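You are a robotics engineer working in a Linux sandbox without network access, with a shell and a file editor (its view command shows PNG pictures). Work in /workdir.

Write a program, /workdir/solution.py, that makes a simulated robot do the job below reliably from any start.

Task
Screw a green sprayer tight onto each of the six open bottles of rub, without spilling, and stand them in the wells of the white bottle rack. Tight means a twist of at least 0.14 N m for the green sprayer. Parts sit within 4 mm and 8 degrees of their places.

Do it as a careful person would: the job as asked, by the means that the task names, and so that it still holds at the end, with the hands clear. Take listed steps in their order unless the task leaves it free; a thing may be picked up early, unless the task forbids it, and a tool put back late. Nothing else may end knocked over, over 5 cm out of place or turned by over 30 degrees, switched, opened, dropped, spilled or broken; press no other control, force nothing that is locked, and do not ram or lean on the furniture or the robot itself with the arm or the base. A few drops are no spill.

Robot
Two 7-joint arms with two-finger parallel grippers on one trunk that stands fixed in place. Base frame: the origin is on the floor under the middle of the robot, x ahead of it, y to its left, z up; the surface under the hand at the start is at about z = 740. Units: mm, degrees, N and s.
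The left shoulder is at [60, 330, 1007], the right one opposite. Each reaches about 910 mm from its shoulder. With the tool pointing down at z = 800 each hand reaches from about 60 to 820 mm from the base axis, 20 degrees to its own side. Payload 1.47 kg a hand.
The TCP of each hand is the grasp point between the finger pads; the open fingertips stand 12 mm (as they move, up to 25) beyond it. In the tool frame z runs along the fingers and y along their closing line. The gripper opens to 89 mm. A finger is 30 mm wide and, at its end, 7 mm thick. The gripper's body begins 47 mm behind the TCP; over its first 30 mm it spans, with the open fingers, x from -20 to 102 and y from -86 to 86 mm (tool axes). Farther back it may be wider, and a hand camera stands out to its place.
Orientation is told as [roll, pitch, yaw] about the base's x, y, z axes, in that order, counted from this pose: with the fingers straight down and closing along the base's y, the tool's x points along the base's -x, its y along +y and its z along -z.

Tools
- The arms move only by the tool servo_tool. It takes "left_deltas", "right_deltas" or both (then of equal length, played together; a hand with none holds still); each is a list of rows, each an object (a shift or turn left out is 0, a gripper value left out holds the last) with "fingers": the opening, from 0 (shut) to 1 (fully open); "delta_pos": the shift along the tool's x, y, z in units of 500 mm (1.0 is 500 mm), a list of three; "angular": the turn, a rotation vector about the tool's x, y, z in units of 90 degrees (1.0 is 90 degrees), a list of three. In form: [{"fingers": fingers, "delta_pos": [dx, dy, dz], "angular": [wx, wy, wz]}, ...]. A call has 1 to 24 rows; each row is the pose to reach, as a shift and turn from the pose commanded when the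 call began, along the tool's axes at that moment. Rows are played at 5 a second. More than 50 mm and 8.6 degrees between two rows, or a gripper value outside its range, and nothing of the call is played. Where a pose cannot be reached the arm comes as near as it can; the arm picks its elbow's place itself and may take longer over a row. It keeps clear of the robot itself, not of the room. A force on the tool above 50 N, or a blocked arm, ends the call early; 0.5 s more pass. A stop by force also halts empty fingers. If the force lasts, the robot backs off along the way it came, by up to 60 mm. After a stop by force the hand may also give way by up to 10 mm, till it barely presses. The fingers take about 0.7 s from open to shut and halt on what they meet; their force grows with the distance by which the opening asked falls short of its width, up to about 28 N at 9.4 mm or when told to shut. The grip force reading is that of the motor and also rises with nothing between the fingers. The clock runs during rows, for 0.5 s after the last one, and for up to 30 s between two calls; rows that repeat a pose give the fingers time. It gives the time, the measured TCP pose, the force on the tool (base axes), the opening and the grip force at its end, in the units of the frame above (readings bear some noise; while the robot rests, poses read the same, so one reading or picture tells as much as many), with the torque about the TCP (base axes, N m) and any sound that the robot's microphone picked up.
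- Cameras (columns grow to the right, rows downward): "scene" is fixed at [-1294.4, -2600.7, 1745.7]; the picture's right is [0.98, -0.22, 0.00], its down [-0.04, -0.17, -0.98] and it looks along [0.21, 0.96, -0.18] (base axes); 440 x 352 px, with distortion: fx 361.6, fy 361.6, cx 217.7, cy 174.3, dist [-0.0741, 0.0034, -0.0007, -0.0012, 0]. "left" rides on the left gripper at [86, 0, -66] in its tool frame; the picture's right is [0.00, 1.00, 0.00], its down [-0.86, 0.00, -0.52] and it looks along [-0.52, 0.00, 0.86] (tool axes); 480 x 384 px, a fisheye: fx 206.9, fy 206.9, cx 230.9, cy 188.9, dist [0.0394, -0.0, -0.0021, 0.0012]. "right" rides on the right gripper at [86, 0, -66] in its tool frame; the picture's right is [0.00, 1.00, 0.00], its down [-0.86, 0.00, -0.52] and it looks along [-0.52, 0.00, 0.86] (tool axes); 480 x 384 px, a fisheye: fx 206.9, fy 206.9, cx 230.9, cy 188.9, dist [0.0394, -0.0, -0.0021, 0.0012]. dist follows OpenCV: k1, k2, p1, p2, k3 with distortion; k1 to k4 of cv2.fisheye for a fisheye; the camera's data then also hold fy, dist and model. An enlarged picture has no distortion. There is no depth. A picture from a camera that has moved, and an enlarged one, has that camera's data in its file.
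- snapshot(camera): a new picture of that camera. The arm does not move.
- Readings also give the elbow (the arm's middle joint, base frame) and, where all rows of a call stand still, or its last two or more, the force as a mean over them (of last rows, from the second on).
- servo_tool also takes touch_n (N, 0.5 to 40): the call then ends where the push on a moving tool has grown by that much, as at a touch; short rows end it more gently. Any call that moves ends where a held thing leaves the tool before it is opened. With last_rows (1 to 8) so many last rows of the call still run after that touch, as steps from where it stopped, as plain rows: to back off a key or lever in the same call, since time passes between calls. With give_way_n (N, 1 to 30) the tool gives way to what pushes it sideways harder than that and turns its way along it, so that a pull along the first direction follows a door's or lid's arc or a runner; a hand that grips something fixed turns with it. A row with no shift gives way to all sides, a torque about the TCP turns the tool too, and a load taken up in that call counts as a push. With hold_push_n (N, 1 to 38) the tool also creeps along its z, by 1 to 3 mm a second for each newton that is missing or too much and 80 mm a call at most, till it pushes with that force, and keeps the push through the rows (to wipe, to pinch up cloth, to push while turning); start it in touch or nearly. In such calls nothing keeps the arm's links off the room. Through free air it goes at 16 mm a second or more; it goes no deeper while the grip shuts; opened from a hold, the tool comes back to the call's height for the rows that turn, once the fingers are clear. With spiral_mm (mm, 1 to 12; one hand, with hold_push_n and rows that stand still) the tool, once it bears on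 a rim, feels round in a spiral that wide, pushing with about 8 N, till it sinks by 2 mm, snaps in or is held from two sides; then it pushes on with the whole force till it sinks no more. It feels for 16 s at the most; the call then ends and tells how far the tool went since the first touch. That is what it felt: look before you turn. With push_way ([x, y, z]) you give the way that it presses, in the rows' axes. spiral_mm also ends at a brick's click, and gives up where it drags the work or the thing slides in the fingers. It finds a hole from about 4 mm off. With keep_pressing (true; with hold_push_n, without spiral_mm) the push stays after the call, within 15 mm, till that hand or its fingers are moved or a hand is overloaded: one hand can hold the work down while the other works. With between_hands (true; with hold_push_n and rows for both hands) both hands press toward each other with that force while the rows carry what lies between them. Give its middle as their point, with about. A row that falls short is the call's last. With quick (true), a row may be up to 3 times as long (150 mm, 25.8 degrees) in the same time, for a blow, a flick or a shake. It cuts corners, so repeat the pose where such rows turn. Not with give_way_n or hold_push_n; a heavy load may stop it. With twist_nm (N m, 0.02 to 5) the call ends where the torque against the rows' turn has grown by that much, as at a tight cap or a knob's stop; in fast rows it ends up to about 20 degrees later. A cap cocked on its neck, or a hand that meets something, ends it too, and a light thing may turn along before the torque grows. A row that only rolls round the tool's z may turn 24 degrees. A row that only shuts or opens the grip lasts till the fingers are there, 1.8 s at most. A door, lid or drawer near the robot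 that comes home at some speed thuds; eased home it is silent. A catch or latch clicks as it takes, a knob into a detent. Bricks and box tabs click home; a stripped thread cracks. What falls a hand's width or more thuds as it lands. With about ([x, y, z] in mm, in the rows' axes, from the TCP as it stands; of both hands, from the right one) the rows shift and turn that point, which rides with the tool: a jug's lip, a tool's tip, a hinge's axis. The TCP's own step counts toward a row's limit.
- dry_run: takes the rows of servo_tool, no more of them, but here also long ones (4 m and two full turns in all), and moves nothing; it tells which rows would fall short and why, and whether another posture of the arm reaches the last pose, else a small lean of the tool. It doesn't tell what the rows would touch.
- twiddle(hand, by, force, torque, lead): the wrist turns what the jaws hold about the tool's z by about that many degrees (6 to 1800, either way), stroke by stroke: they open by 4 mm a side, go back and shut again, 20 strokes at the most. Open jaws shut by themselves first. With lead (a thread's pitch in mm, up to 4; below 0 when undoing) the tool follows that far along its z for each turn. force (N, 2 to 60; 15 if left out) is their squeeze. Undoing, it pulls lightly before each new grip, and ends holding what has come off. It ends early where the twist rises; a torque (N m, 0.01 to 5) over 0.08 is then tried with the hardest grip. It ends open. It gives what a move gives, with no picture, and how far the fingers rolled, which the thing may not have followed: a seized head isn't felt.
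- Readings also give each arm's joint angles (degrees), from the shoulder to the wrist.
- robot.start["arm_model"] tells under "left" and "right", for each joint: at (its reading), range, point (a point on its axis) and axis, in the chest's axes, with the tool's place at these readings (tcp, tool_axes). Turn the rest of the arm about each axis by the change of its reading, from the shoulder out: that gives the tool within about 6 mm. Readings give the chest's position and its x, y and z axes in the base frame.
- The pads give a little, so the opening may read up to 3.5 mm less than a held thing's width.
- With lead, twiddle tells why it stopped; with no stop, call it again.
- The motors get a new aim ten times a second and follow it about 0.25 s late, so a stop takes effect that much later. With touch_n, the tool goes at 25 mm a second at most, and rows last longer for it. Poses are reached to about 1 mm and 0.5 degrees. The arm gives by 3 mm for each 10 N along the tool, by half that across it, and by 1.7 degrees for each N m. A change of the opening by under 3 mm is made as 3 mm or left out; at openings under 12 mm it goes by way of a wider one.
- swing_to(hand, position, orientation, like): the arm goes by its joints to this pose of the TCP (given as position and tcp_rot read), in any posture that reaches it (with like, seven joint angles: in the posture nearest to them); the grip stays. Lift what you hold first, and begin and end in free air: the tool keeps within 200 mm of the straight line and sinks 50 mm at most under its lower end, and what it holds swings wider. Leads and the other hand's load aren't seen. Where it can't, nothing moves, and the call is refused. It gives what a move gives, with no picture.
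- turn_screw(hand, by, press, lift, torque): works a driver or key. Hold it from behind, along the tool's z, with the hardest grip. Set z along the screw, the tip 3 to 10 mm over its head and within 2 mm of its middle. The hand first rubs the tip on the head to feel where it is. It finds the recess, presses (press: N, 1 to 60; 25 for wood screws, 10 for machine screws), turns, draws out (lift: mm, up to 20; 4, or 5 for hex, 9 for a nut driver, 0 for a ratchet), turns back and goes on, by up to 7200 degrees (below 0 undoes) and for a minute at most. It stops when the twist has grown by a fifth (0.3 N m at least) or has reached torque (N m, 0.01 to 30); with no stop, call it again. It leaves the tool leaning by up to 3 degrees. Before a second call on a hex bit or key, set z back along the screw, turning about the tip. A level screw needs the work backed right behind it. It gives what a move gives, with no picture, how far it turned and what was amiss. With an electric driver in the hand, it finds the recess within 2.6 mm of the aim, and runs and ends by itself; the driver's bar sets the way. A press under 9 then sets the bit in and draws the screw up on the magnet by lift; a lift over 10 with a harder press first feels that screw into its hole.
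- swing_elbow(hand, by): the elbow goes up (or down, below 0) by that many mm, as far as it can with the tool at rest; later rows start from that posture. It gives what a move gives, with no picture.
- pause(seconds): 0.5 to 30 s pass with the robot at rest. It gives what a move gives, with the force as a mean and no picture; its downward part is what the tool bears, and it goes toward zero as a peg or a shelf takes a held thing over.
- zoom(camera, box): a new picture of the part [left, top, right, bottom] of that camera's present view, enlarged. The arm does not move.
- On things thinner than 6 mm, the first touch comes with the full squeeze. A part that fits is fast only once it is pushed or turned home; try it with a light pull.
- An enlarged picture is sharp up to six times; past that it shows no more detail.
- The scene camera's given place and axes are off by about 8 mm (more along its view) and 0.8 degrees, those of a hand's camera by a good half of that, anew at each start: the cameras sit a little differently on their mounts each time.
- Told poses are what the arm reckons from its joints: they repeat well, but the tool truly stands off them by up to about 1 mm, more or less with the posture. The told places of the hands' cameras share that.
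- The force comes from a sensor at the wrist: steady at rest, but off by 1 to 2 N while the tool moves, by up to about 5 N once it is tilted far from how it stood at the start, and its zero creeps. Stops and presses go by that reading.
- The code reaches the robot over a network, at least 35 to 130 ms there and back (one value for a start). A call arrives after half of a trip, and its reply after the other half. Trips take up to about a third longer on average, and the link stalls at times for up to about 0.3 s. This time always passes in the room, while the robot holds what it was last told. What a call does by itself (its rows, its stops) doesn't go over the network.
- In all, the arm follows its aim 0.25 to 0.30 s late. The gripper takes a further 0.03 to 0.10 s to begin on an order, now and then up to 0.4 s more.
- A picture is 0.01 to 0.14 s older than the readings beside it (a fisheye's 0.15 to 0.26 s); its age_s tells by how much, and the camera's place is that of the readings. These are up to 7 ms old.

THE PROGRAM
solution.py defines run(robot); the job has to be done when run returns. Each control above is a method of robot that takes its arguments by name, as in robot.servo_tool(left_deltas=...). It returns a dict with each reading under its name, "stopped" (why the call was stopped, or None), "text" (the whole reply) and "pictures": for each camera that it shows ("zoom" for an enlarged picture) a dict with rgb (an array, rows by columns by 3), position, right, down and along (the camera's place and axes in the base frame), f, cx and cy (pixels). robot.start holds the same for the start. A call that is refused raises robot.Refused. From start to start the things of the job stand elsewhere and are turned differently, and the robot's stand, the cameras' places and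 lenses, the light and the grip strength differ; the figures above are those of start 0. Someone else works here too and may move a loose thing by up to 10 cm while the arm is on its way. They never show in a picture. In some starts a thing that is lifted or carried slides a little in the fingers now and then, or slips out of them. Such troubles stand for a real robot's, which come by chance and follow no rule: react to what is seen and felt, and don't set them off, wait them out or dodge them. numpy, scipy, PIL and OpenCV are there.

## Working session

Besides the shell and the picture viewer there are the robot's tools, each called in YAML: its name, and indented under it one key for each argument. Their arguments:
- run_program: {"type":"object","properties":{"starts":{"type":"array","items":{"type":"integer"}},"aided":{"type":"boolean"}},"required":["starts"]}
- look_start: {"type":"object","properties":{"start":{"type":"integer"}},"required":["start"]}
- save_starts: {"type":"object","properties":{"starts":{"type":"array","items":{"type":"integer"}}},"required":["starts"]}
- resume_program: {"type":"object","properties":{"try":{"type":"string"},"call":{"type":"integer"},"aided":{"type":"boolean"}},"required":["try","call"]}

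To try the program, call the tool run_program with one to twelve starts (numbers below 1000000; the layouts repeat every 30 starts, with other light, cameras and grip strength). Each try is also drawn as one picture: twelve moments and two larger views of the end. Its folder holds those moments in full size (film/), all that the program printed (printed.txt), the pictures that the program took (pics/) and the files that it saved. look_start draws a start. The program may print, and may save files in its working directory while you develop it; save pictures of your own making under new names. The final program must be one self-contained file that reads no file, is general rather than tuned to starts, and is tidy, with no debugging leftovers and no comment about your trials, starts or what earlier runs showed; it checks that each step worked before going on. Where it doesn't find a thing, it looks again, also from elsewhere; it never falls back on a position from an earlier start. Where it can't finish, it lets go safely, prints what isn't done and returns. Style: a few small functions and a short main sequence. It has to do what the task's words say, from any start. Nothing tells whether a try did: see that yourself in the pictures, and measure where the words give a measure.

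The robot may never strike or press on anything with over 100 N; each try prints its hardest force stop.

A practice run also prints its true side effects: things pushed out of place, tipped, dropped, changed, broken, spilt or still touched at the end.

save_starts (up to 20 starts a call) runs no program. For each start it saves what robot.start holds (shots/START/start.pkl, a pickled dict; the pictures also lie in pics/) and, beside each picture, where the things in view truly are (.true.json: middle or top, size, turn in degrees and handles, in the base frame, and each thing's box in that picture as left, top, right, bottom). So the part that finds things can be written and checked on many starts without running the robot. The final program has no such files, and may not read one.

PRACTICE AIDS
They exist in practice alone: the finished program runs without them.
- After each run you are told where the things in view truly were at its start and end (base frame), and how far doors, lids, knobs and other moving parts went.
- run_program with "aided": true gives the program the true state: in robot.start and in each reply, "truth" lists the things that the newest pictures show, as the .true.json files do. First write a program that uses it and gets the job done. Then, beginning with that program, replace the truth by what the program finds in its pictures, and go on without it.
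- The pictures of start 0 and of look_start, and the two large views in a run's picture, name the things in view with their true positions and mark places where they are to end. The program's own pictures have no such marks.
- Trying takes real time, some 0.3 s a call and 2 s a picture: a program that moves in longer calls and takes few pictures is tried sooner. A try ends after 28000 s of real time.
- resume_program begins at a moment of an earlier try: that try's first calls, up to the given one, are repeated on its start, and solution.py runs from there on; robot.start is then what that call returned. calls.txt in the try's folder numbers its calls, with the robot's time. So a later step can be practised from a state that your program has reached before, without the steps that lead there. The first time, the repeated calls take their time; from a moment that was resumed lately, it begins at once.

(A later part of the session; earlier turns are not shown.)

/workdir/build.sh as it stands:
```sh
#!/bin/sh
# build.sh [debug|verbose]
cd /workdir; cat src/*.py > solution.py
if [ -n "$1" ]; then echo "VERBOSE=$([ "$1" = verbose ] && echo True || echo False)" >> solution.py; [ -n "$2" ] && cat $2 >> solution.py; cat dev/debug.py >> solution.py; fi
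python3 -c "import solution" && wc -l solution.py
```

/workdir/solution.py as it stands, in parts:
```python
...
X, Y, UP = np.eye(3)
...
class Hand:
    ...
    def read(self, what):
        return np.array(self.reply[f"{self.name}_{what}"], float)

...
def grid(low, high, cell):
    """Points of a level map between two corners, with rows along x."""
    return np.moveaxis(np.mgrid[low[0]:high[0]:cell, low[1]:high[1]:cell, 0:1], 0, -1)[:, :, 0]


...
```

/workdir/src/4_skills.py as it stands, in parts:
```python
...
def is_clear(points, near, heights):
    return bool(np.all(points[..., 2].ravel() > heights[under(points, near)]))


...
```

```bash
cd /workdir && ls && wc -l solution.py src/*.py && awk 'length > 110 {print FILENAME": "FNR": "length}' src/*.py
```

```text
build.sh
dev
log.txt
mont.py
pics
rect.py
runs
shots
solution.py
src
src_026
src_029
src_ctx3
start0
summ.py
t1.py
t2.py
t3.py
 1052 solution.py
   46 src/0_head.py
   98 src/1_geometry.py
  169 src/2_robot.py
  321 src/3_vision.py
  323 src/4_skills.py
   95 src/5_main.py
 2104 total
src/0_head.py: 37: 112
src/0_head.py: 39: 116
src/2_robot.py: 42: 112
src/2_robot.py: 105: 111
src/3_vision.py: 262: 111
src/4_skills.py: 39: 113
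src/4_skills.py: 85: 119
src/4_skills.py: 96: 114
src/4_skills.py: 189: 111
src/4_skills.py: 239: 112
src/4_skills.py: 270: 112
```

```bash
cd /workdir && sed -n 1,420p solution.py
```

```text
"""Screws a green sprayer tight onto each open bottle and stands the bottles in the rack.

Lengths are in mm and angles in degrees, in the base frame unless said otherwise.
"""
import warnings
from itertools import product

import cv2
import numpy as np
from scipy import ndimage
from scipy.optimize import least_squares
from scipy.spatial.transform import Rotation

warnings.filterwarnings("ignore", message="Gimbal lock")

X, Y, UP = np.eye(3)
CIRCLE = np.array([(np.cos(a), np.sin(a), 0) for a in np.radians(range(0, 360, 5))])

TABLE = 740.0
CRUISE = TABLE + 235
OPEN = 89.0
ATTEMPTS = 15
CAMERA = np.array([86.0, 0.0, -66.0])

RACK_TOP, WELL_RADIUS = TABLE + 21, 16.0
WELLS = 52.0 * np.array([(i, j, 0) for i in (-1, 0, 1) for j in (-0.5, 0.5)])
TRAY_FLOOR, HOLDER_TOP = TABLE + 4, TABLE + 48
# A bottle's radius, and heights over its foot: its shoulder, its mouth, a screwed-on sprayer's open end.
BOTTLE_RADIUS, SHOULDER, MOUTH, SEAT = 15.0, 35.0, 54.0, 41.0
SEATED = TRAY_FLOOR + SEAT
# A sprayer's green parts as (distance from its open end, radius), and how far its tube stands out.
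COLLAR, CAP = ((0.4, 10.2), (12.5, 10.2)), ((12.5, 8.5), (33.8, 7.4))
TUBE = 37.0
# How far over a sprayer's open end the TCP is when the fingers hold its cap or its collar from above.
BY_CAP, BY_COLLAR = 42.0, 27.0

# Grasps of a lying sprayer: (shift toward the cap, opening, pitch, roll, -1 with the camera on the cap's side).
HANDY_GRASPS = list(product((-2, -5, -8), (24, 27, 30), (-10, -5, 0, 5, 10), (-12, -6, 0, 6, 12), (1,)))
ANY_GRASPS = list(product((-8, -2, 6, 16, 26), (24, 27, 30), (-30, -20, -10, 0, 10, 20, 30), (-12, 0, 12), (1, -1)))
BOTTLE_GRASPS = list(product((-24, -28), (36, 40, 44), (-10, 0, 10), (-12, 0, 12), (1,)))
# Where a turning stroke begins (as for Hand.facing), and the twist to tighten to (N m).
STROKE_FROM, TWIST = 15, 0.2
# Level shifts, about 1 mm apart and ever farther out, to try when a part comes down on a rim.
NUDGES = [0.56 * np.sqrt(n) * np.array([np.cos(2.4 * n), np.sin(2.4 * n), 0]) for n in range(30)]


# ---------------------------------------------------------------- geometry


class Failed(Exception):
    """A step did not work out."""


def check(condition, otherwise):
    if not condition:
        raise Failed(otherwise)


def unit(v):
    return np.asarray(v, float) / np.linalg.norm(v, axis=-1, keepdims=True)


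def turn(axis, degrees):
    return Rotation.from_rotvec(np.asarray(axis, float) * degrees, degrees=True).as_matrix()


def angle(a, b):
    return np.degrees(np.arccos(np.clip(unit(a) @ unit(b), -1, 1)))


def frame(z, x):
    """Axes whose z is given and whose x is as near as can be to the given x."""
    z = unit(z)
    x = unit(x - z * (z @ x))
    return np.stack([x, np.cross(z, x), z], axis=1)


def downward(yaw=0.0):
    """Tool axes with the fingers straight down; at yaw 0 the camera is on the robot's side."""
    return turn(UP, yaw) @ np.diag([-1.0, 1.0, -1.0])


def heading(v):
    return np.degrees(np.arctan2(v[1], v[0]))


def at_height(point, z):
    return np.array([point[0], point[1], z], float)


def apart(a, b):
    """Distance as seen from above."""
    return np.linalg.norm(np.asarray(a)[..., :2] - np.asarray(b)[..., :2], axis=-1)


def between(start, end, shift, degrees):
    """Poses on the straight way to the end pose, at most the given shift and turn apart."""
    (p0, r0), (p1, r1) = start, end
    spin = Rotation.from_matrix(r1 @ r0.T).as_rotvec(degrees=True)
    count = int(np.ceil(max(1, np.linalg.norm(p1 - p0) / shift, np.linalg.norm(spin) / degrees)))
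    return [(p0 + (p1 - p0) * t, turn(spin, t) @ r0) for t in np.arange(1, count + 1) / count]


class Arm:
    """Kinematics of one arm, from the model that the robot gives."""

    def __init__(self, start, name):
        model, chest = start["arm_model"][name], np.array(start["chest position"])
        self.rest, self.range = np.array(model["at"]), np.array(model["range"])
        self.points, self.axes = model["point"] + chest, unit(model["axis"])
        self.tcp, self.tool = model["tcp"] + chest, np.array(model["tool_axes"]).T

    def forward(self, joints):
        turns = Rotation.from_rotvec(self.axes * (joints - self.rest)[:, None], degrees=True)
        r, t, points, axes = np.eye(3), np.zeros(3), [], []
        for point, axis, step in zip(self.points, self.axes, turns.as_matrix()):
            points.append(r @ point + t)
            axes.append(r @ axis)
            r, t = r @ step, t + r @ (point - step @ point)
        return r @ self.tcp + t, r @ self.tool, np.array(points), np.array(axes)

    def solve(self, p, r, joints):
        """Joint angles near the given ones that reach a pose, or None."""
        low, high = self.range[:, 0] + 6, self.range[:, 1] - 6
        for _ in range(50):
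            here, tool, points, axes = self.forward(joints)
            miss = np.r_[p - here, 200 * Rotation.from_matrix(r @ tool.T).as_rotvec()]
            if np.linalg.norm(miss) < 0.5:
                return joints
            slope = np.vstack([np.cross(axes, here - points).T, 200 * axes.T])
            push = slope.T @ miss
            slope[:, (joints <= low) & (push < 0) | (joints >= high) & (push > 0)] = 0
            step = np.degrees(slope.T @ np.linalg.solve(slope @ slope.T + 100 * np.eye(6), miss))
            joints = np.clip(joints + step * 25 / max(25, *abs(step)), low, high)
        return None

    def posture(self, p, r):
        """Joint angles for a pose with the elbow high and the wrist little twisted, or None."""
        seeds = [np.array([45.0, 0, -20, 120, a, 50, b]) for a in (0, -70, 70) for b in (-120, 0, 120)]
        found = [q for q in (self.solve(p, r, seed) for seed in seeds) if q is not None]
        return min(found, default=None,
                   key=lambda q: abs(q) @ [0, 0, 0.5, 0, 0.3, 0, 0.1] - self.forward(q)[2][3, 2] / 2)


# ---------------------------------------------------------------- cameras and hands


class View:
    """A picture with its camera; mount is the hand's running estimate of the camera's error."""

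    def __init__(self, picture, mount):
        self.rgb, self.mount = picture["rgb"].astype(np.float32), mount
        self.told_place = np.array(picture["position"])
        self.told_axes = np.stack([picture[k] for k in ("right", "down", "along")], axis=1)
        self.focus = np.array([picture["f"], picture.get("fy", picture["f"])])
        self.middle = np.array([picture["cx"], picture["cy"]])
        self.bend = picture["dist"] if picture.get("model") == "fisheye" else None

    @property
    def place(self):
        return self.told_place + self.told_axes @ self.mount[:3]

    @property
    def axes(self):
        return self.told_axes @ turn(self.mount[3:], 1)

    def pixels(self, points):
        local = (points - self.place) @ self.axes
        if self.bend is None:
            scale = 1 / np.maximum(local[..., 2], 1e-3)
        else:
            radius = np.hypot(local[..., 0], local[..., 1]) + 1e-9
            off = np.arctan2(radius, local[..., 2])
            scale = off * np.polyval([*self.bend[::-1], 1], off ** 2) / radius
        return self.middle + self.focus * local[..., :2] * scale[..., None]

    def sample(self, image, points):
        """The image's values where a two-way array of points shows; nan outside it."""
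        return cv2.remap(np.float32(image), np.float32(self.pixels(points)), None, cv2.INTER_LINEAR,
                         borderValue=(np.nan,) * 4)


class Hand:
    """One arm with its gripper and camera.

    aim is the commanded pose and pose the measured one; from_above is whether it took a sprayer along its axis.
    """

    def __init__(self, robot, name):
        self.robot, self.name, self.reply = robot, name, robot.start
        self.arm = Arm(robot.start, name)
        self.shoulder = self.arm.points[1]
        self.side = np.sign(self.shoulder[1])
        self.mount, self.calibrated, self.from_above = np.zeros(6), False, False
        self.aim = self.pose
        self.first_view, self.first_pose = self.look(), self.pose

    def read(self, what):
        return np.array(self.reply[f"{self.name}_{what}"], float)

    @property
    def pose(self):
        lean = Rotation.from_euler("xyz", self.read("tcp_rot"), degrees=True).as_matrix()
        return self.read("position"), lean @ downward()

    def call(self, control, **arguments):
        try:
            return getattr(self.robot, control)(**arguments)
        except self.robot.Refused as refusal:
            raise Failed(f"the {self.name} hand's {control} was refused: {refusal}")

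    def play(self, poses, **options):
        """Runs through the poses and settles at the last; False if the robot stopped early."""
        for first in range(0, len(poses), 22):
            part, (p0, r0) = poses[first:first + 22], self.aim
            rows = [{"delta_pos": ((p - p0) @ r0 / 500).tolist(),
                     "angular": (Rotation.from_matrix(r0.T @ r).as_rotvec(degrees=True) / 90).tolist()}
                    for p, r in part + part[-1:]]
            self.reply = self.call("servo_tool", **{f"{self.name}_deltas": rows}, **options)
            if self.reply["stopped"] or np.linalg.norm(self.pose[0] - part[-1][0]) > 8:
                self.aim = self.pose
                return False
            self.aim = part[-1]
        return True

    def move(self, p, r=None, step=40):
        arrived = self.play(between(self.aim, (p, self.aim[1] if r is None else r), step, 8))
        check(arrived, f"the {self.name} hand was stopped on its way: {self.reply['stopped']}")

    def feel(self, p, step=5, force=3):
        """Moves slowly in a straight line; False if something is touched on the way."""
        return self.play(between(self.aim, (p, self.aim[1]), step, 8), touch_n=force)

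    def swing(self, p, r, joints=None, halvings=3):
        """Goes by the joints to a pose, in parts where the tool would stray from the straight way."""
        joints = self.arm.posture(p, r) if joints is None else joints
        check(joints is not None, f"a pose is out of the {self.name} arm's reach")
        halfway, middle = (self.pose[0] + p) / 2, (self.read("joint angles") + joints) / 2
        stray, axes = self.arm.forward(middle)[:2]
        if halvings and (stray[2] < halfway[2] - 25 or apart(stray, halfway) > 60):
            halfway = self.within_reach(halfway, axes)
            if (middle := self.arm.solve(halfway, axes, middle)) is not None:
                self.swing(halfway, axes, middle, halvings - 1)
                return self.swing(p, r, joints, halvings - 1)
        angles = Rotation.from_matrix(r @ downward()).as_euler("xyz", degrees=True)
        self.reply = self.call("swing_to", hand=self.name, position=p.tolist(),
                               orientation=angles.tolist(), like=joints.tolist())
        self.aim = self.pose
        check(np.linalg.norm(self.aim[0] - p) < 8, f"the {self.name} arm was stopped: {self.reply['stopped']}")
        self.aim = (p, r)

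    def spare_reach(self, p, r):
        return 700 - np.linalg.norm(p - 245 * r[:, 2] - self.shoulder)

    def within_reach(self, p, r):
        """The point itself, or the nearest one toward the shoulder that the arm reaches with ease."""
        inward = unit(at_height(self.shoulder - p, 0))
        while self.spare_reach(p, r) < 0 and apart(p, self.shoulder) > 300:
            p = p + 2 * inward
        return p

    def facing(self, point, beside):
        """Top-down tool axes with the camera turned so far clockwise from the shoulder's side."""
        return downward(heading(point - self.shoulder) - beside)

    def rise(self, z=CRUISE):
        p, r = self.aim
        if p[2] < z:
            self.move(self.within_reach(at_height(p, z), r))

    def travel(self, p, r):
        """Goes to a pose by way of a height that clears everything on the table."""
        self.rise()
        self.swing(self.within_reach(at_height(p, max(p[2], CRUISE)), r), r)
        if np.linalg.norm(self.aim[0] - p) > 0.1:
            self.move(p, r)

    def park(self):
        self.travel(np.array([330, 400 * self.side, TABLE + 290]), downward(-30))

    @property
    def holding(self):
        return self.read("grip_force") > 5 and self.read("opening") > 10

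    def holds(self, width):
        return self.holding and abs(self.read("opening") - width) < 2

    def grip(self, millimetres):
        """Sets the fingers and returns the opening that they come to."""
        self.reply = self.call("servo_tool", **{f"{self.name}_deltas": [{"fingers": millimetres / OPEN}]})
        return float(self.read("opening"))

    def let_go(self, by=12):
        self.grip(min(self.read("opening") + by, OPEN))

    def look(self, point=None, radius=None):
        """The camera's whole view, or an enlarged one of the surroundings of a point, once the arm rests."""
        self.reply = self.call("pause", seconds=0.6)
        if point is None:
            return View(self.call("snapshot", camera=self.name)["pictures"][self.name], self.mount)
        first, (p0, r0), (p, r) = self.first_view, self.first_pose, self.pose
        seen = p0 + r0 @ r.T @ (point - p)
        half = np.clip(first.focus[0] * np.arctan2(radius, np.linalg.norm(seen - first.place)), 30, 150)
        middle = np.clip(first.pixels(seen), half + 1, np.array(first.rgb.shape[1::-1]) - half - 1)
        box = [round(edge) for edge in (*(middle - half), *(middle + half))]
        return View(self.call("zoom", camera=self.name, box=box)["pictures"]["zoom"], self.mount)

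    def look_down(self, point, radius, r, z):
        """An enlarged view of a point from as straight above it as the arm reaches."""
        self.travel(self.within_reach(at_height(point - r @ CAMERA, z), r), r)
        return self.look(point, radius)


# ---------------------------------------------------------------- seeing


def grid(low, high, cell):
    """Points of a level map between two corners, with rows along x."""
    return np.moveaxis(np.mgrid[low[0]:high[0]:cell, low[1]:high[1]:cell, 0:1], 0, -1)[:, :, 0]


AREA = grid((180, -460), (880, 620), 2.0)


def under(points, near):
    """The cells of a map with a 1 mm grid that lie under some points."""
    cells = np.round(points - near[0, 0]).reshape(-1, 3)[:, :2].astype(int)
    return tuple(np.clip(cells, 0, min(near.shape[:2]) - 1).T)


def is_green(rgb):
    return rgb[..., 1] - np.maximum(rgb[..., 0], rgb[..., 2]) > 0.2 * (rgb[..., 1] + 20)


def is_wood(shade):
    """shade is a colour as a multiple of the table's."""
    return (shade.max(-1) < 1.17 * shade.min(-1)) & (shade[..., 1] > 0.4)


def is_dark(shade):
    """Dark and not brown, as the rub in a bottle's shoulder is."""
    return ((shade * (1, 0.86, 0.67)).max(-1) < 0.6) & (shade[..., 2] > 1.05 * shade[..., 0])


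def table_shades(view):
    """A view's colours as multiples of the table's, with nan where the gripper shows."""
    rgb = cv2.GaussianBlur(view.rgb, (0, 0), 0.5 if view.bend is not None else 1.2)
    if view.bend is not None:
        row, column = np.indices(rgb.shape[:2]) - view.middle[::-1, None, None]
        rgb[(row > np.where(abs(column) < 55, 110, 29)) | (np.hypot(row, column) > 225)] = np.nan
    seen = view.sample(rgb, AREA[::3, ::3] + TABLE * UP).reshape(-1, 3)
    warm = (seen[:, 0] > seen[:, 1]) & (seen[:, 1] > 1.1 * seen[:, 2])
    check(warm.sum() > 20, "the table is not in view")
    return rgb / np.median(seen[warm], axis=0)


def match(image, cell, shape, reach, yaws):
    """For each cell of a map, the best score of a shape (weights by along and across) and its yaw."""
    x, y = np.mgrid[-reach // cell:reach // cell + 1, -reach // cell:reach // cell + 1] * cell
    scores = []
    for c, s in zip(np.cos(np.radians(yaws)), np.sin(np.radians(yaws))):
        weights = shape(c * x + s * y, c * y - s * x).astype(np.float32)
        weights /= np.where(weights > 0, weights[weights > 0].sum(), -weights[weights < 0].sum() or 1)
        scores.append(cv2.filter2D(np.float32(image), -1, weights, borderType=cv2.BORDER_CONSTANT))
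    return np.max(scores, axis=0), np.array(yaws)[np.argmax(scores, axis=0)]


def best_cell(scores):
    return np.unravel_index(np.argmax(scores), scores.shape)


def peaks(scores, least, spacing):
    """The cells of the work area's map that score best in their neighbourhood, best first."""
    scores, found = scores * (scores == ndimage.maximum_filter(scores, 7)), []
    while scores.max() > least:
        found.append(best_cell(scores))
        scores[apart(AREA, AREA[found[-1]]) < spacing] = 0
    return found


def disc_shape(radius, gap):
    def shape(along, across):
        out = np.hypot(along, across) - radius
        return np.where(out < 0, 1, np.where((out > gap) & (out < gap + 6), -1, 0))
    return shape


def rack_shape(along, across):
    wells = np.any([np.hypot(along - x, across - y) < WELL_RADIUS for x, y, _ in WELLS], axis=0)
    outside = np.maximum(abs(along) - 81, abs(across) - 55)
    return np.where((outside < 0) & ~wells, 1, np.where(outside < 10, -1, 0))


def leaflet_shape(along, across):
    paper = (along > 0) & (along < 30) & (abs(across) < 210)
    return np.where(paper, 1, np.where((abs(along) < 30) & (abs(across) < 230), -1, 0))


def sprayer_shape(along, across):
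    outside = np.maximum(abs(along) - 17.3, abs(across) - np.where(along < -2.8, 10, 7.5))
    return np.where(outside < 0, 1, np.where(outside < 3, -1, 0))


def dark_disc(view, image, guess, radius, search):
    """The middle of the level dark disc that shows best near a guess, or None."""
    near = grid(guess - search - 25, guess + search + 25, 1.0) + guess[2] * UP
    darkness = -np.log(np.nan_to_num(view.sample(image, near), nan=100) + 5)
    scores, _ = match(darkness, 1, disc_shape(radius - 1, 2), 22, [0])
    cell = best_cell(np.where(apart(near, guess) < search, scores, -np.inf))
    return near[cell] if scores[cell] > 0.2 else None


def fit_circle(view, image, guess, radius, search):
    """The exact middle of a level dark disc near a guess, or None if no edge of that radius shows."""
    middle, slopes, fitted = dark_disc(view, image, guess, radius, search), CIRCLE + UP, radius
    if middle is None:
        return None
    for width in (6, 4, 2):
        steps = np.linspace(-width, width, 61)
        values = view.sample(image, middle + CIRCLE[:, None] * (fitted + steps)[:, None])
```

```bash
cd /workdir && sed -n 420,760p solution.py
```

```text
        values = view.sample(image, middle + CIRCLE[:, None] * (fitted + steps)[:, None])
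        edges = steps[np.nan_to_num(ndimage.gaussian_filter1d(values, 2, order=1)).argmax(axis=1)]
        fit = least_squares(lambda x: slopes @ x - edges, np.zeros(3), loss="cauchy", f_scale=width / 10)
        middle, fitted = middle + [*fit.x[:2], 0], fitted + fit.x[2]
    return middle if np.mean(abs(fit.fun) < 0.45) > 0.6 and abs(fitted - radius) < 1.5 else None


def find_well(view, guess):
    return fit_circle(view, view.rgb.min(axis=2), at_height(guess, RACK_TOP), WELL_RADIUS, 20)


def find_bottle(view, guess):
    """The foot of an open bottle, in the tray or on the table, seen from straight above."""
    middle = fit_circle(view, view.rgb.max(axis=2), guess + SHOULDER * UP, BOTTLE_RADIUS, 10)
    check(middle is not None, "the bottle is not where it was seen")
    check(not is_green(view.sample(view.rgb, middle[None, None])).any(), "the bottle is not open")
    ground = view.sample(view.rgb, at_height(middle, TABLE) + 22 * CIRCLE[None])
    return at_height(middle, TABLE if np.mean(ground[..., 0] > 1.2 * ground[..., 2]) > 0.7 else TRAY_FLOOR)


def fit_mount(views, rack, yaw):
    """A hand camera's shift and turn on its mount, from the rack's wells seen from many sides."""
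    sights = [(view.told_place, view.told_axes, unit((seen - view.place) @ view.axes), well)
              for view, well in product(views, WELLS)
              if (seen := find_well(view, rack + turn(UP, yaw) @ well)) is not None]
    check(len(sights) >= 12, "too few wells of the rack were seen")
    places, axes, rays, wells = map(np.array, zip(*sights))

    def misses(x):
        points = at_height(rack, RACK_TOP) + x[6:9] + wells @ turn(UP, yaw + x[9]).T
        local = (np.einsum("ni,nij->nj", points - places, axes) - x[:3]) @ turn(x[3:6], 1)
        return np.r_[np.cross(local, rays).ravel(), x[:3] / 20, x[3:6] / 2, x[8] / 4]

    fit = least_squares(misses, np.zeros(10), loss="soft_l1", f_scale=0.3)
    return fit.x[:6], len(sights) >= 32 and np.std(fit.fun) < 0.35


def green_outline(view, near):
    """Edge pixels of the green thing at a point, which of them border on black, and mm a pixel."""
    blobs, _ = ndimage.label(is_green(cv2.GaussianBlur(view.rgb, (0, 0), 1)))
    scale = np.linalg.norm(near - view.place) / view.focus[0]
    distance = np.linalg.norm(np.indices(blobs.shape).T - view.pixels(near)[::-1], axis=-1).T * scale
    there = blobs[(distance < 14) & (blobs > 0)]
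    check(len(there) > 200, "the sprayer is not in view")
    green = blobs == np.argmax(np.bincount(there))
    edge = green & ~ndimage.binary_erosion(ndimage.binary_fill_holes(green), border_value=1) & (distance < 32)
    rows, columns = np.random.default_rng(0).permutation(np.argwhere(edge))[:400].T
    black = ndimage.binary_dilation(view.rgb.max(axis=2) < 55, iterations=5)
    return np.c_[columns, rows], black[rows, columns], scale


def outside_sprayer(view, pixels, end, axes):
    """How many pixels each pixel lies outside a sprayer's outline; below 0 inside it."""
    ring = CIRCLE[::3] @ axes.T
    distances = []
    for part in (COLLAR, CAP):
        corners = view.pixels(np.vstack([end + up * axes[:, 2] + radius * ring for up, radius in part]))
        hull = corners[cv2.convexHull(np.float32(corners), returnPoints=False).ravel()]
        normals = unit((np.roll(hull, -1, axis=0) - hull) @ [[0, -1], [1, 0]])
        distances.append(np.max(pixels @ normals.T - np.sum(hull * normals, axis=1), axis=1))
    return np.minimum(*distances)


def fit_sprayer(views, end, axes, slack):
    """A sprayer's open end and the way to its cap, from a guess whose z axis points to the cap.

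    slack tells how far off the guess may be: along its x, y and z, and about its x and y.
    """
    outlines = [(view, *green_outline(view, end + 15 * axes[:, 2])) for view in views]

    def placed(x):
        return end + axes @ x[:3], axes @ turn([*x[3:5], 0], 1)

    def misses(x, view, pixels, hidden, scale):
        off = outside_sprayer(view, pixels, *placed(x)) * scale + x[5]
        return np.where(hidden, np.maximum(off, 0), off)

    def cost(x, width):
        off = np.concatenate([misses(x, *outline) for outline in outlines]) / width
        return np.r_[np.sign(off) * np.sqrt(np.log1p(off ** 2)), 2 * x / [*slack, 0.15]]

    x = np.zeros(6)
    for width in (4, 1.5, 0.5):
        x = least_squares(cost, x, x_scale=[1, 1, 1, 3, 3, 0.2], max_nfev=25, args=(width,)).x
    for outline in outlines:
        off = misses(x, *outline)
        off = off[(off > -1.5) & (off < 3)]
        check(len(off) > 40 and np.mean(abs(off) < 0.8) > 0.55, "the sprayer's outline doesn't fit")
    return placed(x)[0], placed(x)[1][:, 2]


def find_lying_sprayer(view, guess):
    """The open end and axis of the sprayer whose green part lies near a point, seen from above."""
    near = grid(guess - 45, guess + 45, 0.5) + guess[2] * UP
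    scores, yaws = match(is_green(view.sample(view.rgb, near)), 0.5, sprayer_shape, 24, range(0, 360, 10))
    cell = best_cell(scores - apart(near, guess) / 50)
    check(scores[cell] > 0.5, "the sprayer is not where it was seen")
    axis = turn(UP, yaws[cell]) @ turn(Y, 7) @ X
    return fit_sprayer([view], near[cell] - 17.3 * axis, frame(axis, UP), (1, 5, 5, 10, 1))


def on_a_bottle(view, end, axis):
    """Whether a bottle's dark body lies behind the open end of a lying sprayer."""
    behind = end + grid((-9, 5), (10, 38), 1.0) @ np.array([np.cross(axis, UP), -axis, UP])
    return bool(np.mean(view.sample(is_dark(table_shades(view)), behind) > 0.5) > 0.3)


class Scene:
    """What stands where on the table, by the votes of several whole views."""

    def __init__(self):
        self.surveys, self.tried, self.seen, self.wells, self.upright = 0, [], [], WELLS, []

    def update(self, views):
        self.views, shades = views, np.array([table_shades(view) for view in views])
        self.blind, green = np.isnan(shades[..., 0]), is_green(np.array([view.rgb for view in views]))
        wood = self.vote(is_wood(shades), TABLE)
        parts, _ = ndimage.label(ndimage.binary_opening(wood > 0.5, iterations=3))
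        board = np.uint8(parts == np.argmax(np.bincount(parts[parts > 0])))
        table = cv2.fillConvexPoly(0 * board, cv2.convexHull(cv2.findNonZero(board)), 1) > 0
        self.room = 2 * ndimage.distance_transform_edt(board)

        white = np.clip((np.minimum(shades[..., 2], 1.3 * shades.min(-1)) - 1.1) / 0.4, 0, 1)
        plate = np.minimum(2 * self.vote(white, RACK_TOP), 1) - self.vote(is_wood(shades), RACK_TOP)
        scores, yaws = match(plate, 2, rack_shape, 112, range(0, 180, 3))
        cell = best_cell(scores * table)
        check(scores[cell] > 0.55, "the rack is not in view")
        self.rack, self.rack_yaw = AREA[cell] + RACK_TOP * UP, yaws[cell]
        self.wells = self.rack + WELLS @ turn(UP, self.rack_yaw).T

        paper = self.vote((shades[..., 2] > 1.1 * shades[..., 0]) & (shades[..., 2] > 0.8), TABLE)
        scores, yaws = match(paper - wood, 2, leaflet_shape, 240, range(-30, 31))
        cell = best_cell(scores * (AREA[..., 0] > 450))
        self.leaflet = (AREA[cell], turn(UP, yaws[cell])) if scores[cell] > 1 else None
        covered = table & (wood < 0.5) & (self.leaflet_heights(AREA) <= TABLE)

        inland = ndimage.binary_erosion(table, iterations=12)
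        scores, _ = match(self.vote(is_dark(shades), TABLE + 2 + SHOULDER), 2, disc_shape(13, 6), 26, [0])
        self.bottles = [AREA[cell] + TRAY_FLOOR * UP for cell in peaks(scores * covered * inland, 0.4, 28)]

        tall = np.minimum(*[ndimage.uniform_filter(self.vote(green, SEATED + up), 7) for up in (6, 26)])
        self.upright = [AREA[cell] + SEATED * UP for cell in peaks(tall * covered, 0.5, 28)]
        # One that twice could not be taken as standing may be lying on top of something.
        self.upright = [point for point in self.upright if self.tries(point) % 3 < 2 or self.in_rack(point)]
        self.bottles = [b for b in self.bottles if all(apart(b, point) > 20 for point in self.upright)]
        for point, (view, mask) in product(self.upright, zip(views, green)):
            outline = view.pixels(np.vstack([point + up * UP + 14 * CIRCLE for up in (-6, 42)]))
            cv2.fillConvexPoly(mask.view(np.uint8), cv2.convexHull(np.int32(outline.round())), 0)

        levels = TABLE + np.arange(11, 80, 10)
        blobs = np.array([ndimage.uniform_filter(self.vote(green, z), 7) for z in levels])
        scores = ndimage.gaussian_filter(blobs.max(axis=0), 2) * covered
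        lying = [AREA[cell] + levels[np.argmax(blobs[:, cell[0], cell[1]] - levels / 200)] * UP
                 for cell in peaks(scores, 0.35, 22) or peaks(scores, 0.12, 22)]
        lying.sort(key=lambda point: any(apart(point, other) < 15 for other in self.seen))
        self.lying, self.seen = [point for point in lying if point[2] < TABLE + 45] or lying, self.seen + lying

    @property
    def free_wells(self):
        return [well for well in self.wells if all(apart(well, point) > 12 for point in self.upright)]

    @property
    def loose(self):
        return [point for point in self.upright if not self.in_rack(point)]

    def in_rack(self, point):
        return apart(self.wells, point).min() <= 12

    def tries(self, point):
        return sum(np.linalg.norm(point - other) < 15 for other in self.tried)

    def choose(self, points, what):
        """The first of the points that have been tried least; the scene forgets the thing there."""
        check(points, f"no {what} is in view")
        chosen = min(points, key=self.tries)
        self.tried.append(chosen)
        for things in (self.bottles, self.lying, self.upright):
            things[:] = [point for point in things if point is not chosen]
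        return chosen

    def vote(self, masks, z):
        """The share of the views in which each cell of the work area, at a height, shows in the masks."""
        seen = np.array([view.sample(np.where(blind, np.nan, mask), AREA + z * UP)
                         for view, blind, mask in zip(self.views, self.blind, masks)])
        return np.nansum(seen, axis=0) / np.maximum(np.isfinite(seen).sum(axis=0), 2)

    def leaflet_heights(self, points):
        """How high the leaflet, which leans away from its foot, stands over the points."""
        if self.leaflet is None:
            return np.full(points.shape[:-1], TABLE)
        behind, aside, _ = np.moveaxis((points - self.leaflet[0]) @ self.leaflet[1], -1, 0)
        return TABLE + np.clip(2.1 * behind, 0, 270) * (abs(aside) < 230)

    def free_spot(self, low, high):
        """The point of the table, between two corners, that has the most room around it."""
        inside = np.all((AREA[..., :2] >= low) & (AREA[..., :2] <= high), axis=-1)
        central = -apart(AREA, np.add(low, high) / 2) / 10
        return AREA[best_cell(np.where(inside, self.room + central, -np.inf))] + TABLE * UP

    def heights(self, view, near, end, axis, bottled):
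        """How high things stand on a fine map around a sprayer, itself left out, from a view above it."""
        shade, top = table_shades(view), self.leaflet_heights(near)
        pink = (shade[..., 0] > 1.2 * shade[..., 1]) & (shade[..., 2] > 1.1 * shade[..., 1])
        blue = shade[..., 2] > 2 * shade[..., 0]
        along = np.clip((near - end) @ at_height(axis, 0) / (axis[:2] @ axis[:2]), -TUBE - 2, 30)
        other = apart(near, end + along[..., None] * axis) > np.where(along > -4, 12.5, 18 if bottled else 5)
        for mask, z, counts in ((pink, HOLDER_TOP, True), (blue, TABLE + 14, other),
                                (~is_wood(shade) & ~blue & (shade[..., 1] > 0.4), RACK_TOP, other)):
            top = np.maximum(top, z * (counts & (view.sample(mask, near + z * UP) > 0.5)))
        for points, height in ((self.bottles, 60), (self.upright, 82)):
            for point in points:
                top = np.maximum(top, TABLE + height * (apart(near, point) < BOTTLE_RADIUS + 4))
        return top


# ---------------------------------------------------------------- looking around


def survey(left, right, scene):
    """Looks over the whole table with both hands, from other places each time; they end parked."""
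    views, shift = [], 40 * NUDGES[scene.surveys % 6] + (TABLE + 290) * UP
    scene.surveys += 1
    for hand, (outer, inner) in ((right, (-260, -60)), (left, (340, 100))):
        if not hand.holding:
            hand.grip(OPEN)
        for x, y, yaw in ((420, outer, -15), (420, inner, 0), (580, inner, 180), (580, outer, 180)):
            hand.travel(hand.within_reach(shift + (x, y, 0), downward(yaw)), downward(yaw))
            views.append(hand.look())
        hand.park()
    scene.update(views)


def calibrate(hand, scene):
    """Finds how the camera sits on the hand by looking at the rack from all round."""
    views = []
    for yaw, lean in ((0, 0 * X), (-90, 0 * X), (180, 25 * X), (180, 0 * X), (180, -25 * X),
                      (90, 0 * X), (90, -25 * Y)):
        r = turn(lean, 1) @ downward(yaw * hand.side)
        (hand.swing if views else hand.travel)(hand.within_reach(at_height(scene.rack, TABLE + 190), r), r)
        views.append(hand.look(scene.rack, 110))
    hand.park()
    for _ in range(2):
        hand.mount[:], hand.calibrated = fit_mount(views, scene.rack, scene.rack_yaw)
    check(hand.calibrated, f"the {hand.name} camera's views of the rack don't agree")
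    scene.update(scene.views)


# ---------------------------------------------------------------- picking up


def gripper_underside(opening):
    """Points on the gripper's outline, in tool axes."""
    finger = [(0, 25), (3, 25), (7, 25), (10, 12), (13.5, 12), (17, -21), (28, -30), (39, -39), (50, -47)]
    points = [(x, side * (opening / 2 + y), z) for x in range(-15, 16, 3) for y, z in finger for side in (-1, 1)]
    points += [(x, y, -44) for x in (-20, 25) for y in range(-54, 55, 9)]
    points += [(x, y, z) for x, z in ((-58, -76), (50, -55), (80, -58), (113, -58)) for y in (-14, 0, 14)]
    return np.array(points)


def grasp_pose(end, axis, along, opening, pitch, roll, flip):
    """The pose that takes a lying sprayer across its axis, the fingertips just clear of the ground."""
    ground = min(end[2] - 11, end[2] + 34 * axis[2] - 7)
    ground = TABLE if ground < TABLE + 5 else ground
    r = turn(axis, roll) @ frame(-UP, -flip * axis) @ turn(Y, pitch)
    p = end + along * axis
    lowest = (p + gripper_underside(opening) @ r.T)[:, 2].min()
    return p - r[:, 2] * (lowest - ground - 2.5) / r[2, 2], r


def is_clear(points, near, heights):
    return bool(np.all(points[..., 2].ravel() > heights[under(points, near)]))


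def bites(p, r, end, axis):
    """Whether the pads reach past the middle of a sprayer's green part."""
    x, _, z = ((end + np.arange(1, 32)[:, None] * axis - p) @ r).T
    return np.any((abs(x) < 14) & (z < 23.5))


def best_grasp(hand, near, heights, end, axis, choices):
    """Of the grasps within reach, the plainest that leaves the most room; with that room in mm."""
    swollen = [cv2.dilate(np.float32(heights), cv2.getStructuringElement(cv2.MORPH_ELLIPSE, (size, size)))
               for size in (1, 3, 5, 7, 9)]
    ranked = []
    for grasp in choices:
        p, r = grasp_pose(end, axis, *grasp)
        if hand.spare_reach(p, r) > 0 and (grasp in BOTTLE_GRASPS or bites(p, r, end, axis)):
            points = p + gripper_underside(grasp[1]) @ r.T
            room = sum(is_clear(points, near, top) for top in swollen) - 1
            along, opening, pitch, roll, _ = grasp
            ranked.append((room + opening / 4 - abs(along) / 8 - (abs(pitch) + abs(roll)) / 12, room, grasp))
    _, room, grasp = max(ranked, key=lambda entry: (entry[1] >= 0, entry[0]), default=(0, -1, None))
    return grasp, room


def way_out(near, heights, end, axis, gripper):
    """The shortest level shift that draws a lying sprayer from under the holder's plate."""
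    body = end + np.arange(-TUBE, 35, 4)[:, None] * axis
    plate = ndimage.maximum_filter(HOLDER_TOP * (heights == HOLDER_TOP), 9)
    shifts = [shift for shift in grid((-48, -48), (49, 49), 4.0).reshape(-1, 3) if is_clear(body + shift, near, plate)]
    return min(shifts, default=0 * UP,
               key=lambda shift: np.linalg.norm(shift) - 15 * is_clear(gripper + shift, near, heights))


def best_push(hand, near, heights, end, axis):
    """A start pose and a shift by which shut fingers, passing over the tube, push a collar into the open."""
    swollen, room = ndimage.maximum_filter(heights, 5), ndimage.distance_transform_edt(heights <= TABLE)
    green, pushes = end + np.outer((7, 18, 30), axis), []
    for yaw, beside, aside, length in product(range(0, 360, 10), (-90, 90), range(-10, 11, 5), (20, 40, 60)):
        r, way = downward(yaw + beside), turn(UP, yaw) @ X
        p, path = green[0] - 24 * way + aside * r[:, 0] + 31 * UP, np.linspace(0, length, 13)[:, None, None] * way
        spare = room[under(green + path, near)].reshape(-1, 3)
        if (np.all(spare >= np.minimum(spare[0], 9)) and hand.spare_reach(p, r) > 0
                and is_clear(p + gripper_underside(0) @ r.T + path, near, swollen)):
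            pushes.append((min(spare[-1, 0], 40) - length / 10 - abs(aside) / 3, p, r, (length + 7) * way))
    check(pushes, "there is no room for the fingers beside a sprayer")
    return max(pushes, key=lambda entry: entry[0])[1:]


def push(hand, p, r, shift):
    hand.travel(p + 60 * UP, r)
    hand.grip(0)
    if hand.feel(p):
        hand.feel(p + shift, force=8)


def pick_up(hand, scene, guess):
    """Takes a lying sprayer, or the bottle that it is on.

    Returns the sprayer's open end and axis in tool axes, and whether this grasp can hand it on.
    """
    above = hand.look_down(guess, 90, hand.facing(guess, 180), CRUISE)
    end, axis = find_lying_sprayer(above, guess)
    bottled, near = on_a_bottle(above, end, axis), grid(end - 150, end + 150, 1.0)
    heights = scene.heights(above, near, end, axis, bottled)
    grasp, room = best_grasp(hand, near, heights, end, axis, BOTTLE_GRASPS if bottled else HANDY_GRASPS)
    handy = room >= 1 and hand.name == "left"
    if not handy:
        grasp, room = best_grasp(hand, near, heights, end, axis, BOTTLE_GRASPS * bottled + ANY_GRASPS)
    if room < 0:
        push(hand, *best_push(hand, near, heights, end, axis))
```

```bash
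cd /workdir && sed -n 760,1052p solution.py
```

```text
        push(hand, *best_push(hand, near, heights, end, axis))
        raise Failed("a sprayer had to be pushed into the open first")

    p, r = grasp_pose(end, axis, *grasp)
    hand.travel(p - 85 * r[:, 2], r)
    hand.grip(grasp[1])
    end, axis = fit_sprayer([hand.look(end + 15 * axis, 40)], end, frame(axis, UP), (4, 4, 0.3, 2, 3))
    p, r = grasp_pose(end, axis, *grasp)
    hand.move(p - 50 * r[:, 2], r)
    hand.feel(p)
    check(np.linalg.norm(hand.pose[0] - p) < 3, "the fingers met something beside the sprayer")
    (p, r), hand.from_above = hand.aim, False
    check(hand.grip(0) > 13, "the fingers missed the sprayer")
    if (aside := way_out(near, heights, end, axis, p + gripper_underside(20) @ r.T)).any():
        hand.move(p + 3 * UP)
        hand.feel(hand.aim[0] + aside)
    hand.move(hand.aim[0] - 85 * r[:, 2], step=15)
    return (end - p) @ r * (1, 0, 1), unit(axis @ r * (1, 0, 1)), handy


def put_down(hand, scene, r):
    """Sets what the hand holds on a free part of the table, by feel, and parks."""
    spot = scene.free_spot((360, -40), (520, 200))
    hand.travel(spot + 110 * UP, r)
    hand.feel(spot + 20 * UP)
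    hand.let_go()
    hand.park()


# ---------------------------------------------------------------- from hand to hand


def present(left, station, end, axis):
    """Holds a sprayer, given in tool axes, upright at the station with the hand level beside it."""
    r = frame(UP, -Y) @ frame(axis, UP).T
    left.travel(station - r @ end, r)


def measure_upright(right, guess, r, lean):
    """The open end and axis of an upright sprayer that may lean so far about x and y, from two sides.

    The hand ends over it, open, with the tool axes r.
    """
    right.grip(OPEN)
    views = []
    for axes in (turn(UP, -90) @ r, r):
        right.move(guess + 65 * UP + 30 * axes[:, 0], axes)
        views.append(right.look(guess + 15 * UP, 40))
    return fit_sprayer(views, guess, np.eye(3), (5, 5, 5, *lean))


def take_upright(right, end, axis, height, r):
    """Closes the hand from above on a measured sprayer, with the tool axes r if it were truly upright."""
    r = frame(axis, X) @ r
    right.move(end + 65 * axis, r)
    right.grip(30)
    check(right.feel(end + height * axis), "the fingers met something on their way onto the sprayer")
    right.grip(0)
    right.from_above = True
    check(right.holds(16 if height > 35 else 20), "the fingers missed the sprayer")


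def take_standing(right, scene):
    """Takes a sprayer that stands outside the rack by its collar, with the fingers clear of its neighbours."""
    guess = scene.choose(scene.loose, "standing sprayer")

    def room(r):
        fingers = guess + np.outer((-22, 22), r[:, 1])
        return min([40] + [apart(fingers, other).min() for other in scene.bottles + scene.upright])

    r = max((right.facing(guess, beside) for beside in (15, 60, 105, 150)), key=room)
    right.travel(guess + 100 * UP, r)
    take_upright(right, *measure_upright(right, guess, r, (3, 3)), BY_COLLAR, r)


def withdraw(left):
    left.let_go(20)
    p, r = left.aim
    left.move(p - 60 * r[:, 2], step=20)
    left.move(p + 220 * Y)


def hang(right):
    """How far under the TCP the open end of the sprayer in the hand is now."""
    p, r = right.pose
    height = BY_CAP if right.holds(16) else BY_COLLAR
    check(right.holds(16) or right.holds(20), "the sprayer slipped out of the fingers")
    end = p - height * UP
    end, _ = fit_sprayer([right.look(end + 10 * UP, 35)], end, np.eye(3), (0.3, 0.3, 6, 1, 1))
    return p[2] - end[2]


# ---------------------------------------------------------------- screwing


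def tap_home(hand, rim, depth, spacing):
    """Lowers the TCP till the held part rests deeper than depth under a rim point.

    Where it lands sooner, it is lifted and tried a little aside.
    """
    r = hand.aim[1]
    for nudge in NUDGES + NUDGES:
        over = rim + spacing * nudge + 3 * UP
        free = hand.play([(over, r)] * 2 + between((over, r), (over - (depth + 15) * UP, r), 4, 8), touch_n=3)
        sunk = rim[2] - hand.pose[0][2]
        check(hand.holding and not free and sunk > -3.5, "the held part does not land where it should")
        if sunk > depth:
            return
    raise Failed("the held part does not get past the rim")


def insert(right, guess):
    """Leads the tube of the held sprayer into a bottle until the collar rests on the thread."""
    foot = find_bottle(right.look_down(guess + SHOULDER * UP, 40, right.facing(guess, 105), TABLE + 200), guess)
    right.move(at_height(foot, TABLE + 200), right.facing(foot, STROKE_FROM))
    right.move(foot + (MOUTH + TUBE + 12 + BY_CAP) * UP)
    height = hang(right)
    view = right.look(foot + SHOULDER * UP, 40)
    there = dark_disc(view, view.rgb.max(axis=2), foot + SHOULDER * UP, BOTTLE_RADIUS, 10)
    check(there is not None and apart(there, foot) < 5, "the bottle has been moved")
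    check(right.feel(foot + (MOUTH + 3 + height) * UP), "the tube did not go into the bottle")
    tap_home(right, foot + (MOUTH - 0.7 + height) * UP, 3.5, 0.75)
    return right.pose[0] - height * UP


def run_down(right, end):
    """Turns a sprayer down its thread, pressing so that the bottle stays put, and takes it by its collar."""
    p, r = end + BY_CAP * UP, right.facing(end, STROKE_FROM)
    rolls = [turn(UP, -degrees) @ r for degrees in range(0, 120, 23)]
    press = 2.5 * unit(at_height(right.shoulder - p, 0)) - 5.5 * UP
    right.grip(28)
    right.move(p, r)
    for stroke in range(5):
        top = p - 0.7 * stroke * UP
        right.grip(0)
        check(right.holds(16), "the fingers missed the sprayer's cap")
        right.play([(top + press, axes) for axes in rolls[:1] + rolls])
        right.grip(28)
        right.play([(top, axes) for axes in rolls[::-1]])
    end, axis = measure_upright(right, end - 3 * UP, r, (2, 2))
    take_upright(right, end, UP, BY_COLLAR, r)


def clamp(left, right, station):
    """Brings the right hand's sprayer to the station, where the left hand takes the bottle under it, if any."""
    right.rise()
    right.move(station + BY_COLLAR * UP, right.facing(station, STROKE_FROM))
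    left.travel(station + 220 * Y - 24 * UP, frame(-Y, -UP))
    left.grip(50)
    right.move(station + hang(right) * UP)
    left.move(station + 50 * Y - 24 * UP)
    check(left.feel(station + 8 * Y - 24 * UP), "the left hand met something on its way to the bottle")
    left.grip(16)
    if not left.holds(29):
        withdraw(left)
    return left.holding


def tighten(right, end, axis):
    """Turns the sprayer on the clamped bottle until a fresh grip meets the full twist at once."""
    take_upright(right, end, axis, BY_COLLAR, right.facing(end, STROKE_FROM))
    p, r = right.aim
    for _ in range(14):
        right.play([(p, turn(axis, -degrees) @ r) for degrees in range(2, 46, 2)], twist_nm=TWIST)
        tight = "torque" in (right.reply["stopped"] or "") and angle(right.pose[1][:, 0], r[:, 0]) < 6
        right.grip(30)
        if tight:
            return right.move(end + 65 * axis)
        right.move(p, r)
        right.grip(0)
    raise Failed("the sprayer does not come tight")


# ---------------------------------------------------------------- into the rack


def well_axes(right, well):
    """Tool axes for standing a bottle in a well: top-down, or leaning for a far one."""
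    p, r = at_height(well, SEATED + BY_COLLAR), right.facing(well, 105)
    if right.spare_reach(p + 60 * UP, r) > 15:
        return r
    leaning = [right.facing(well, 180) @ turn(Y, lean) for lean in range(20, 50, 5)]
    return next((r for r in leaning if right.spare_reach(p + 60 * UP, r) > 0), leaning[-1])


def stand_in_well(right, guess, r):
    """Lowers the held bottle into a well and lets go once it stands on the well's floor."""
    well = find_well(right.look_down(guess, 40, r, TABLE + 200), guess)
    check(well is not None, "the well is not where it was seen")
    right.move(right.within_reach(at_height(well, TABLE + 200), r))
    height = hang(right) + SEAT
    right.move(well + (70 + height) * UP)
    check(right.feel(well + (4 + height) * UP), "something is in the way over the well")
    tap_home(right, well + height * UP, 10, 1.2)
    right.grip(30)
    right.move(right.aim[0] + 60 * UP, step=20)


# ---------------------------------------------------------------- the job


def fetch(left, right, scene, station):
    """Gets a lying sprayer into the right hand, upright. False if it could only be laid somewhere handier."""
    guess = scene.choose(scene.lying, "loose sprayer")
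    hands = [hand for hand in (left, right) if apart(guess, hand.shoulder) < 760]
    check(hands, "a sprayer lies out of reach")
    hand = hands[(scene.tries(guess) - 1) % len(hands)]
    end, axis, handy = pick_up(hand, scene, guess)
    if not handy:
        r = hand.aim[1]
        put_down(hand, scene, turn(UP, 90 - heading(r @ axis)) @ r)
        return False
    present(left, station, end, axis)
    right.travel(station + 100 * UP, downward(-90))
    end, axis = measure_upright(right, station, downward(), (6, 0.5))
    take_upright(right, end, axis, BY_COLLAR if left.holds(29) else BY_CAP, downward())
    withdraw(left)
    return True


def screw_on(right, scene, station):
    """Screws the held sprayer onto the nearest open bottle, so that nothing is carried over the others."""
    bottle = scene.choose(sorted(scene.bottles, key=lambda b: apart(b, station)), "open bottle")
    run_down(right, insert(right, bottle))


def tighten_and_rack(left, right, scene, station):
    """Tightens the sprayer on the clamped bottle and stands the bottle in the farthest free well."""
    end, axis = measure_upright(right, station, downward(), (2, 0.5))
    tighten(right, end, axis)
    well = scene.choose(sorted(scene.free_wells, key=lambda w: -apart(w, right.shoulder)), "free well")
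    r = well_axes(right, well)
    right.move(right.aim[0], right.facing(station, 105))
    take_upright(right, end, axis, BY_COLLAR, r)
    withdraw(left)
    left.park()
    stand_in_well(right, well, r)
    scene.upright.append(well)
    right.park()


def work(left, right, scene):
    """Carries the job on from whatever the right hand holds, for as long as the scene stays true."""
    for hand in (left, right):
        if not hand.calibrated:
            calibrate(hand, scene)
    while scene.free_wells:
        station = at_height(scene.free_spot((400, -20), (500, 120)), CRUISE)
        if scene.loose and not right.holding:
            take_standing(right, scene)
        elif not right.holding:
            if not fetch(left, right, scene, station):
                return
            if right.holds(16):
                screw_on(right, scene, station)
        while not clamp(left, right, station):
            screw_on(right, scene, station)
        tighten_and_rack(left, right, scene, station)


def back_off(left, right, scene, keep):
    """Parts the hands and parks them. What they hold is put down, unless it is upright and may be kept."""
    if left.holding or not right.holding:
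        right.let_go()
    if not left.holding and left.aim[0][2] < CRUISE:
        left.let_go()
        left.move(left.aim[0] - 50 * left.aim[1][:, 2], step=20)
    if right.aim[0][2] < CRUISE + 50:
        right.move(right.aim[0] + 50 * UP, step=20)
    for hand in (right, left):
        hand.park()
    for hand in (left, right):
        if hand.holding and not (keep and hand.from_above):
            put_down(hand, scene, downward())


def run(robot):
    left, right, scene = Hand(robot, "left"), Hand(robot, "right"), Scene()
    kept = 0
    for attempts_left in reversed(range(ATTEMPTS)):
        try:
            kept = kept + 1 if right.holding else 0
            back_off(left, right, scene, keep=attempts_left and kept < 3)
            survey(left, right, scene)
            if not (scene.free_wells and attempts_left):
                break
            work(left, right, scene)
        except (Failed, ValueError) as failure:
            print(f"Looking again, because {failure}.")
    if scene.free_wells:
        print(f"Not done: {len(scene.free_wells)} of the six bottles are not capped and in the rack.")
    else:
        print("Done: six bottles stand in the rack with their sprayers tight.")
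```

```bash
cd /workdir && python3 - <<'E'
p='src/4_skills.py'
s=open(p).read()
a="""    shifts = [shift for shift in grid((-48, -48), (49, 49), 4.0).reshape(-1, 3) if is_clear(body + shift, near, plate)]
    return min(shifts, default=0 * UP,
"""
b="""    shifts = grid((-48, -48), (49, 49), 4.0).reshape(-1, 3)
    return min((shift for shift in shifts if is_clear(body + shift, near, plate)), default=0 * UP,
"""
assert a in s
open(p,'w').write(s.replace(a,b))
E
./build.sh && python3 -m py_compile solution.py && python3 -m pyflakes solution.py; grep -n "way_out" -A7 solution.py | head -12; rm -rf src_033; cp -r src src_033; md5sum solution.py
```

```text
1052 solution.py
715:def way_out(near, heights, end, axis, gripper):
716-    """The shortest level shift that draws a lying sprayer from under the holder's plate."""
717-    body = end + np.arange(-TUBE, 35, 4)[:, None] * axis
718-    plate = ndimage.maximum_filter(HOLDER_TOP * (heights == HOLDER_TOP), 9)
719-    shifts = grid((-48, -48), (49, 49), 4.0).reshape(-1, 3)
720-    return min((shift for shift in shifts if is_clear(body + shift, near, plate)), default=0 * UP,
721-               key=lambda shift: np.linalg.norm(shift) - 15 * is_clear(gripper + shift, near, heights))
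722-
--
773:    if (aside := way_out(near, heights, end, axis, p + gripper_underside(20) @ r.T)).any():
774-        hand.move(p + 3 * UP)
775-        hand.feel(hand.aim[0] + aside)
f84db97f087a74ffb11be4dbc173f034  solution.py
python3.13: No module named pyflakes
```

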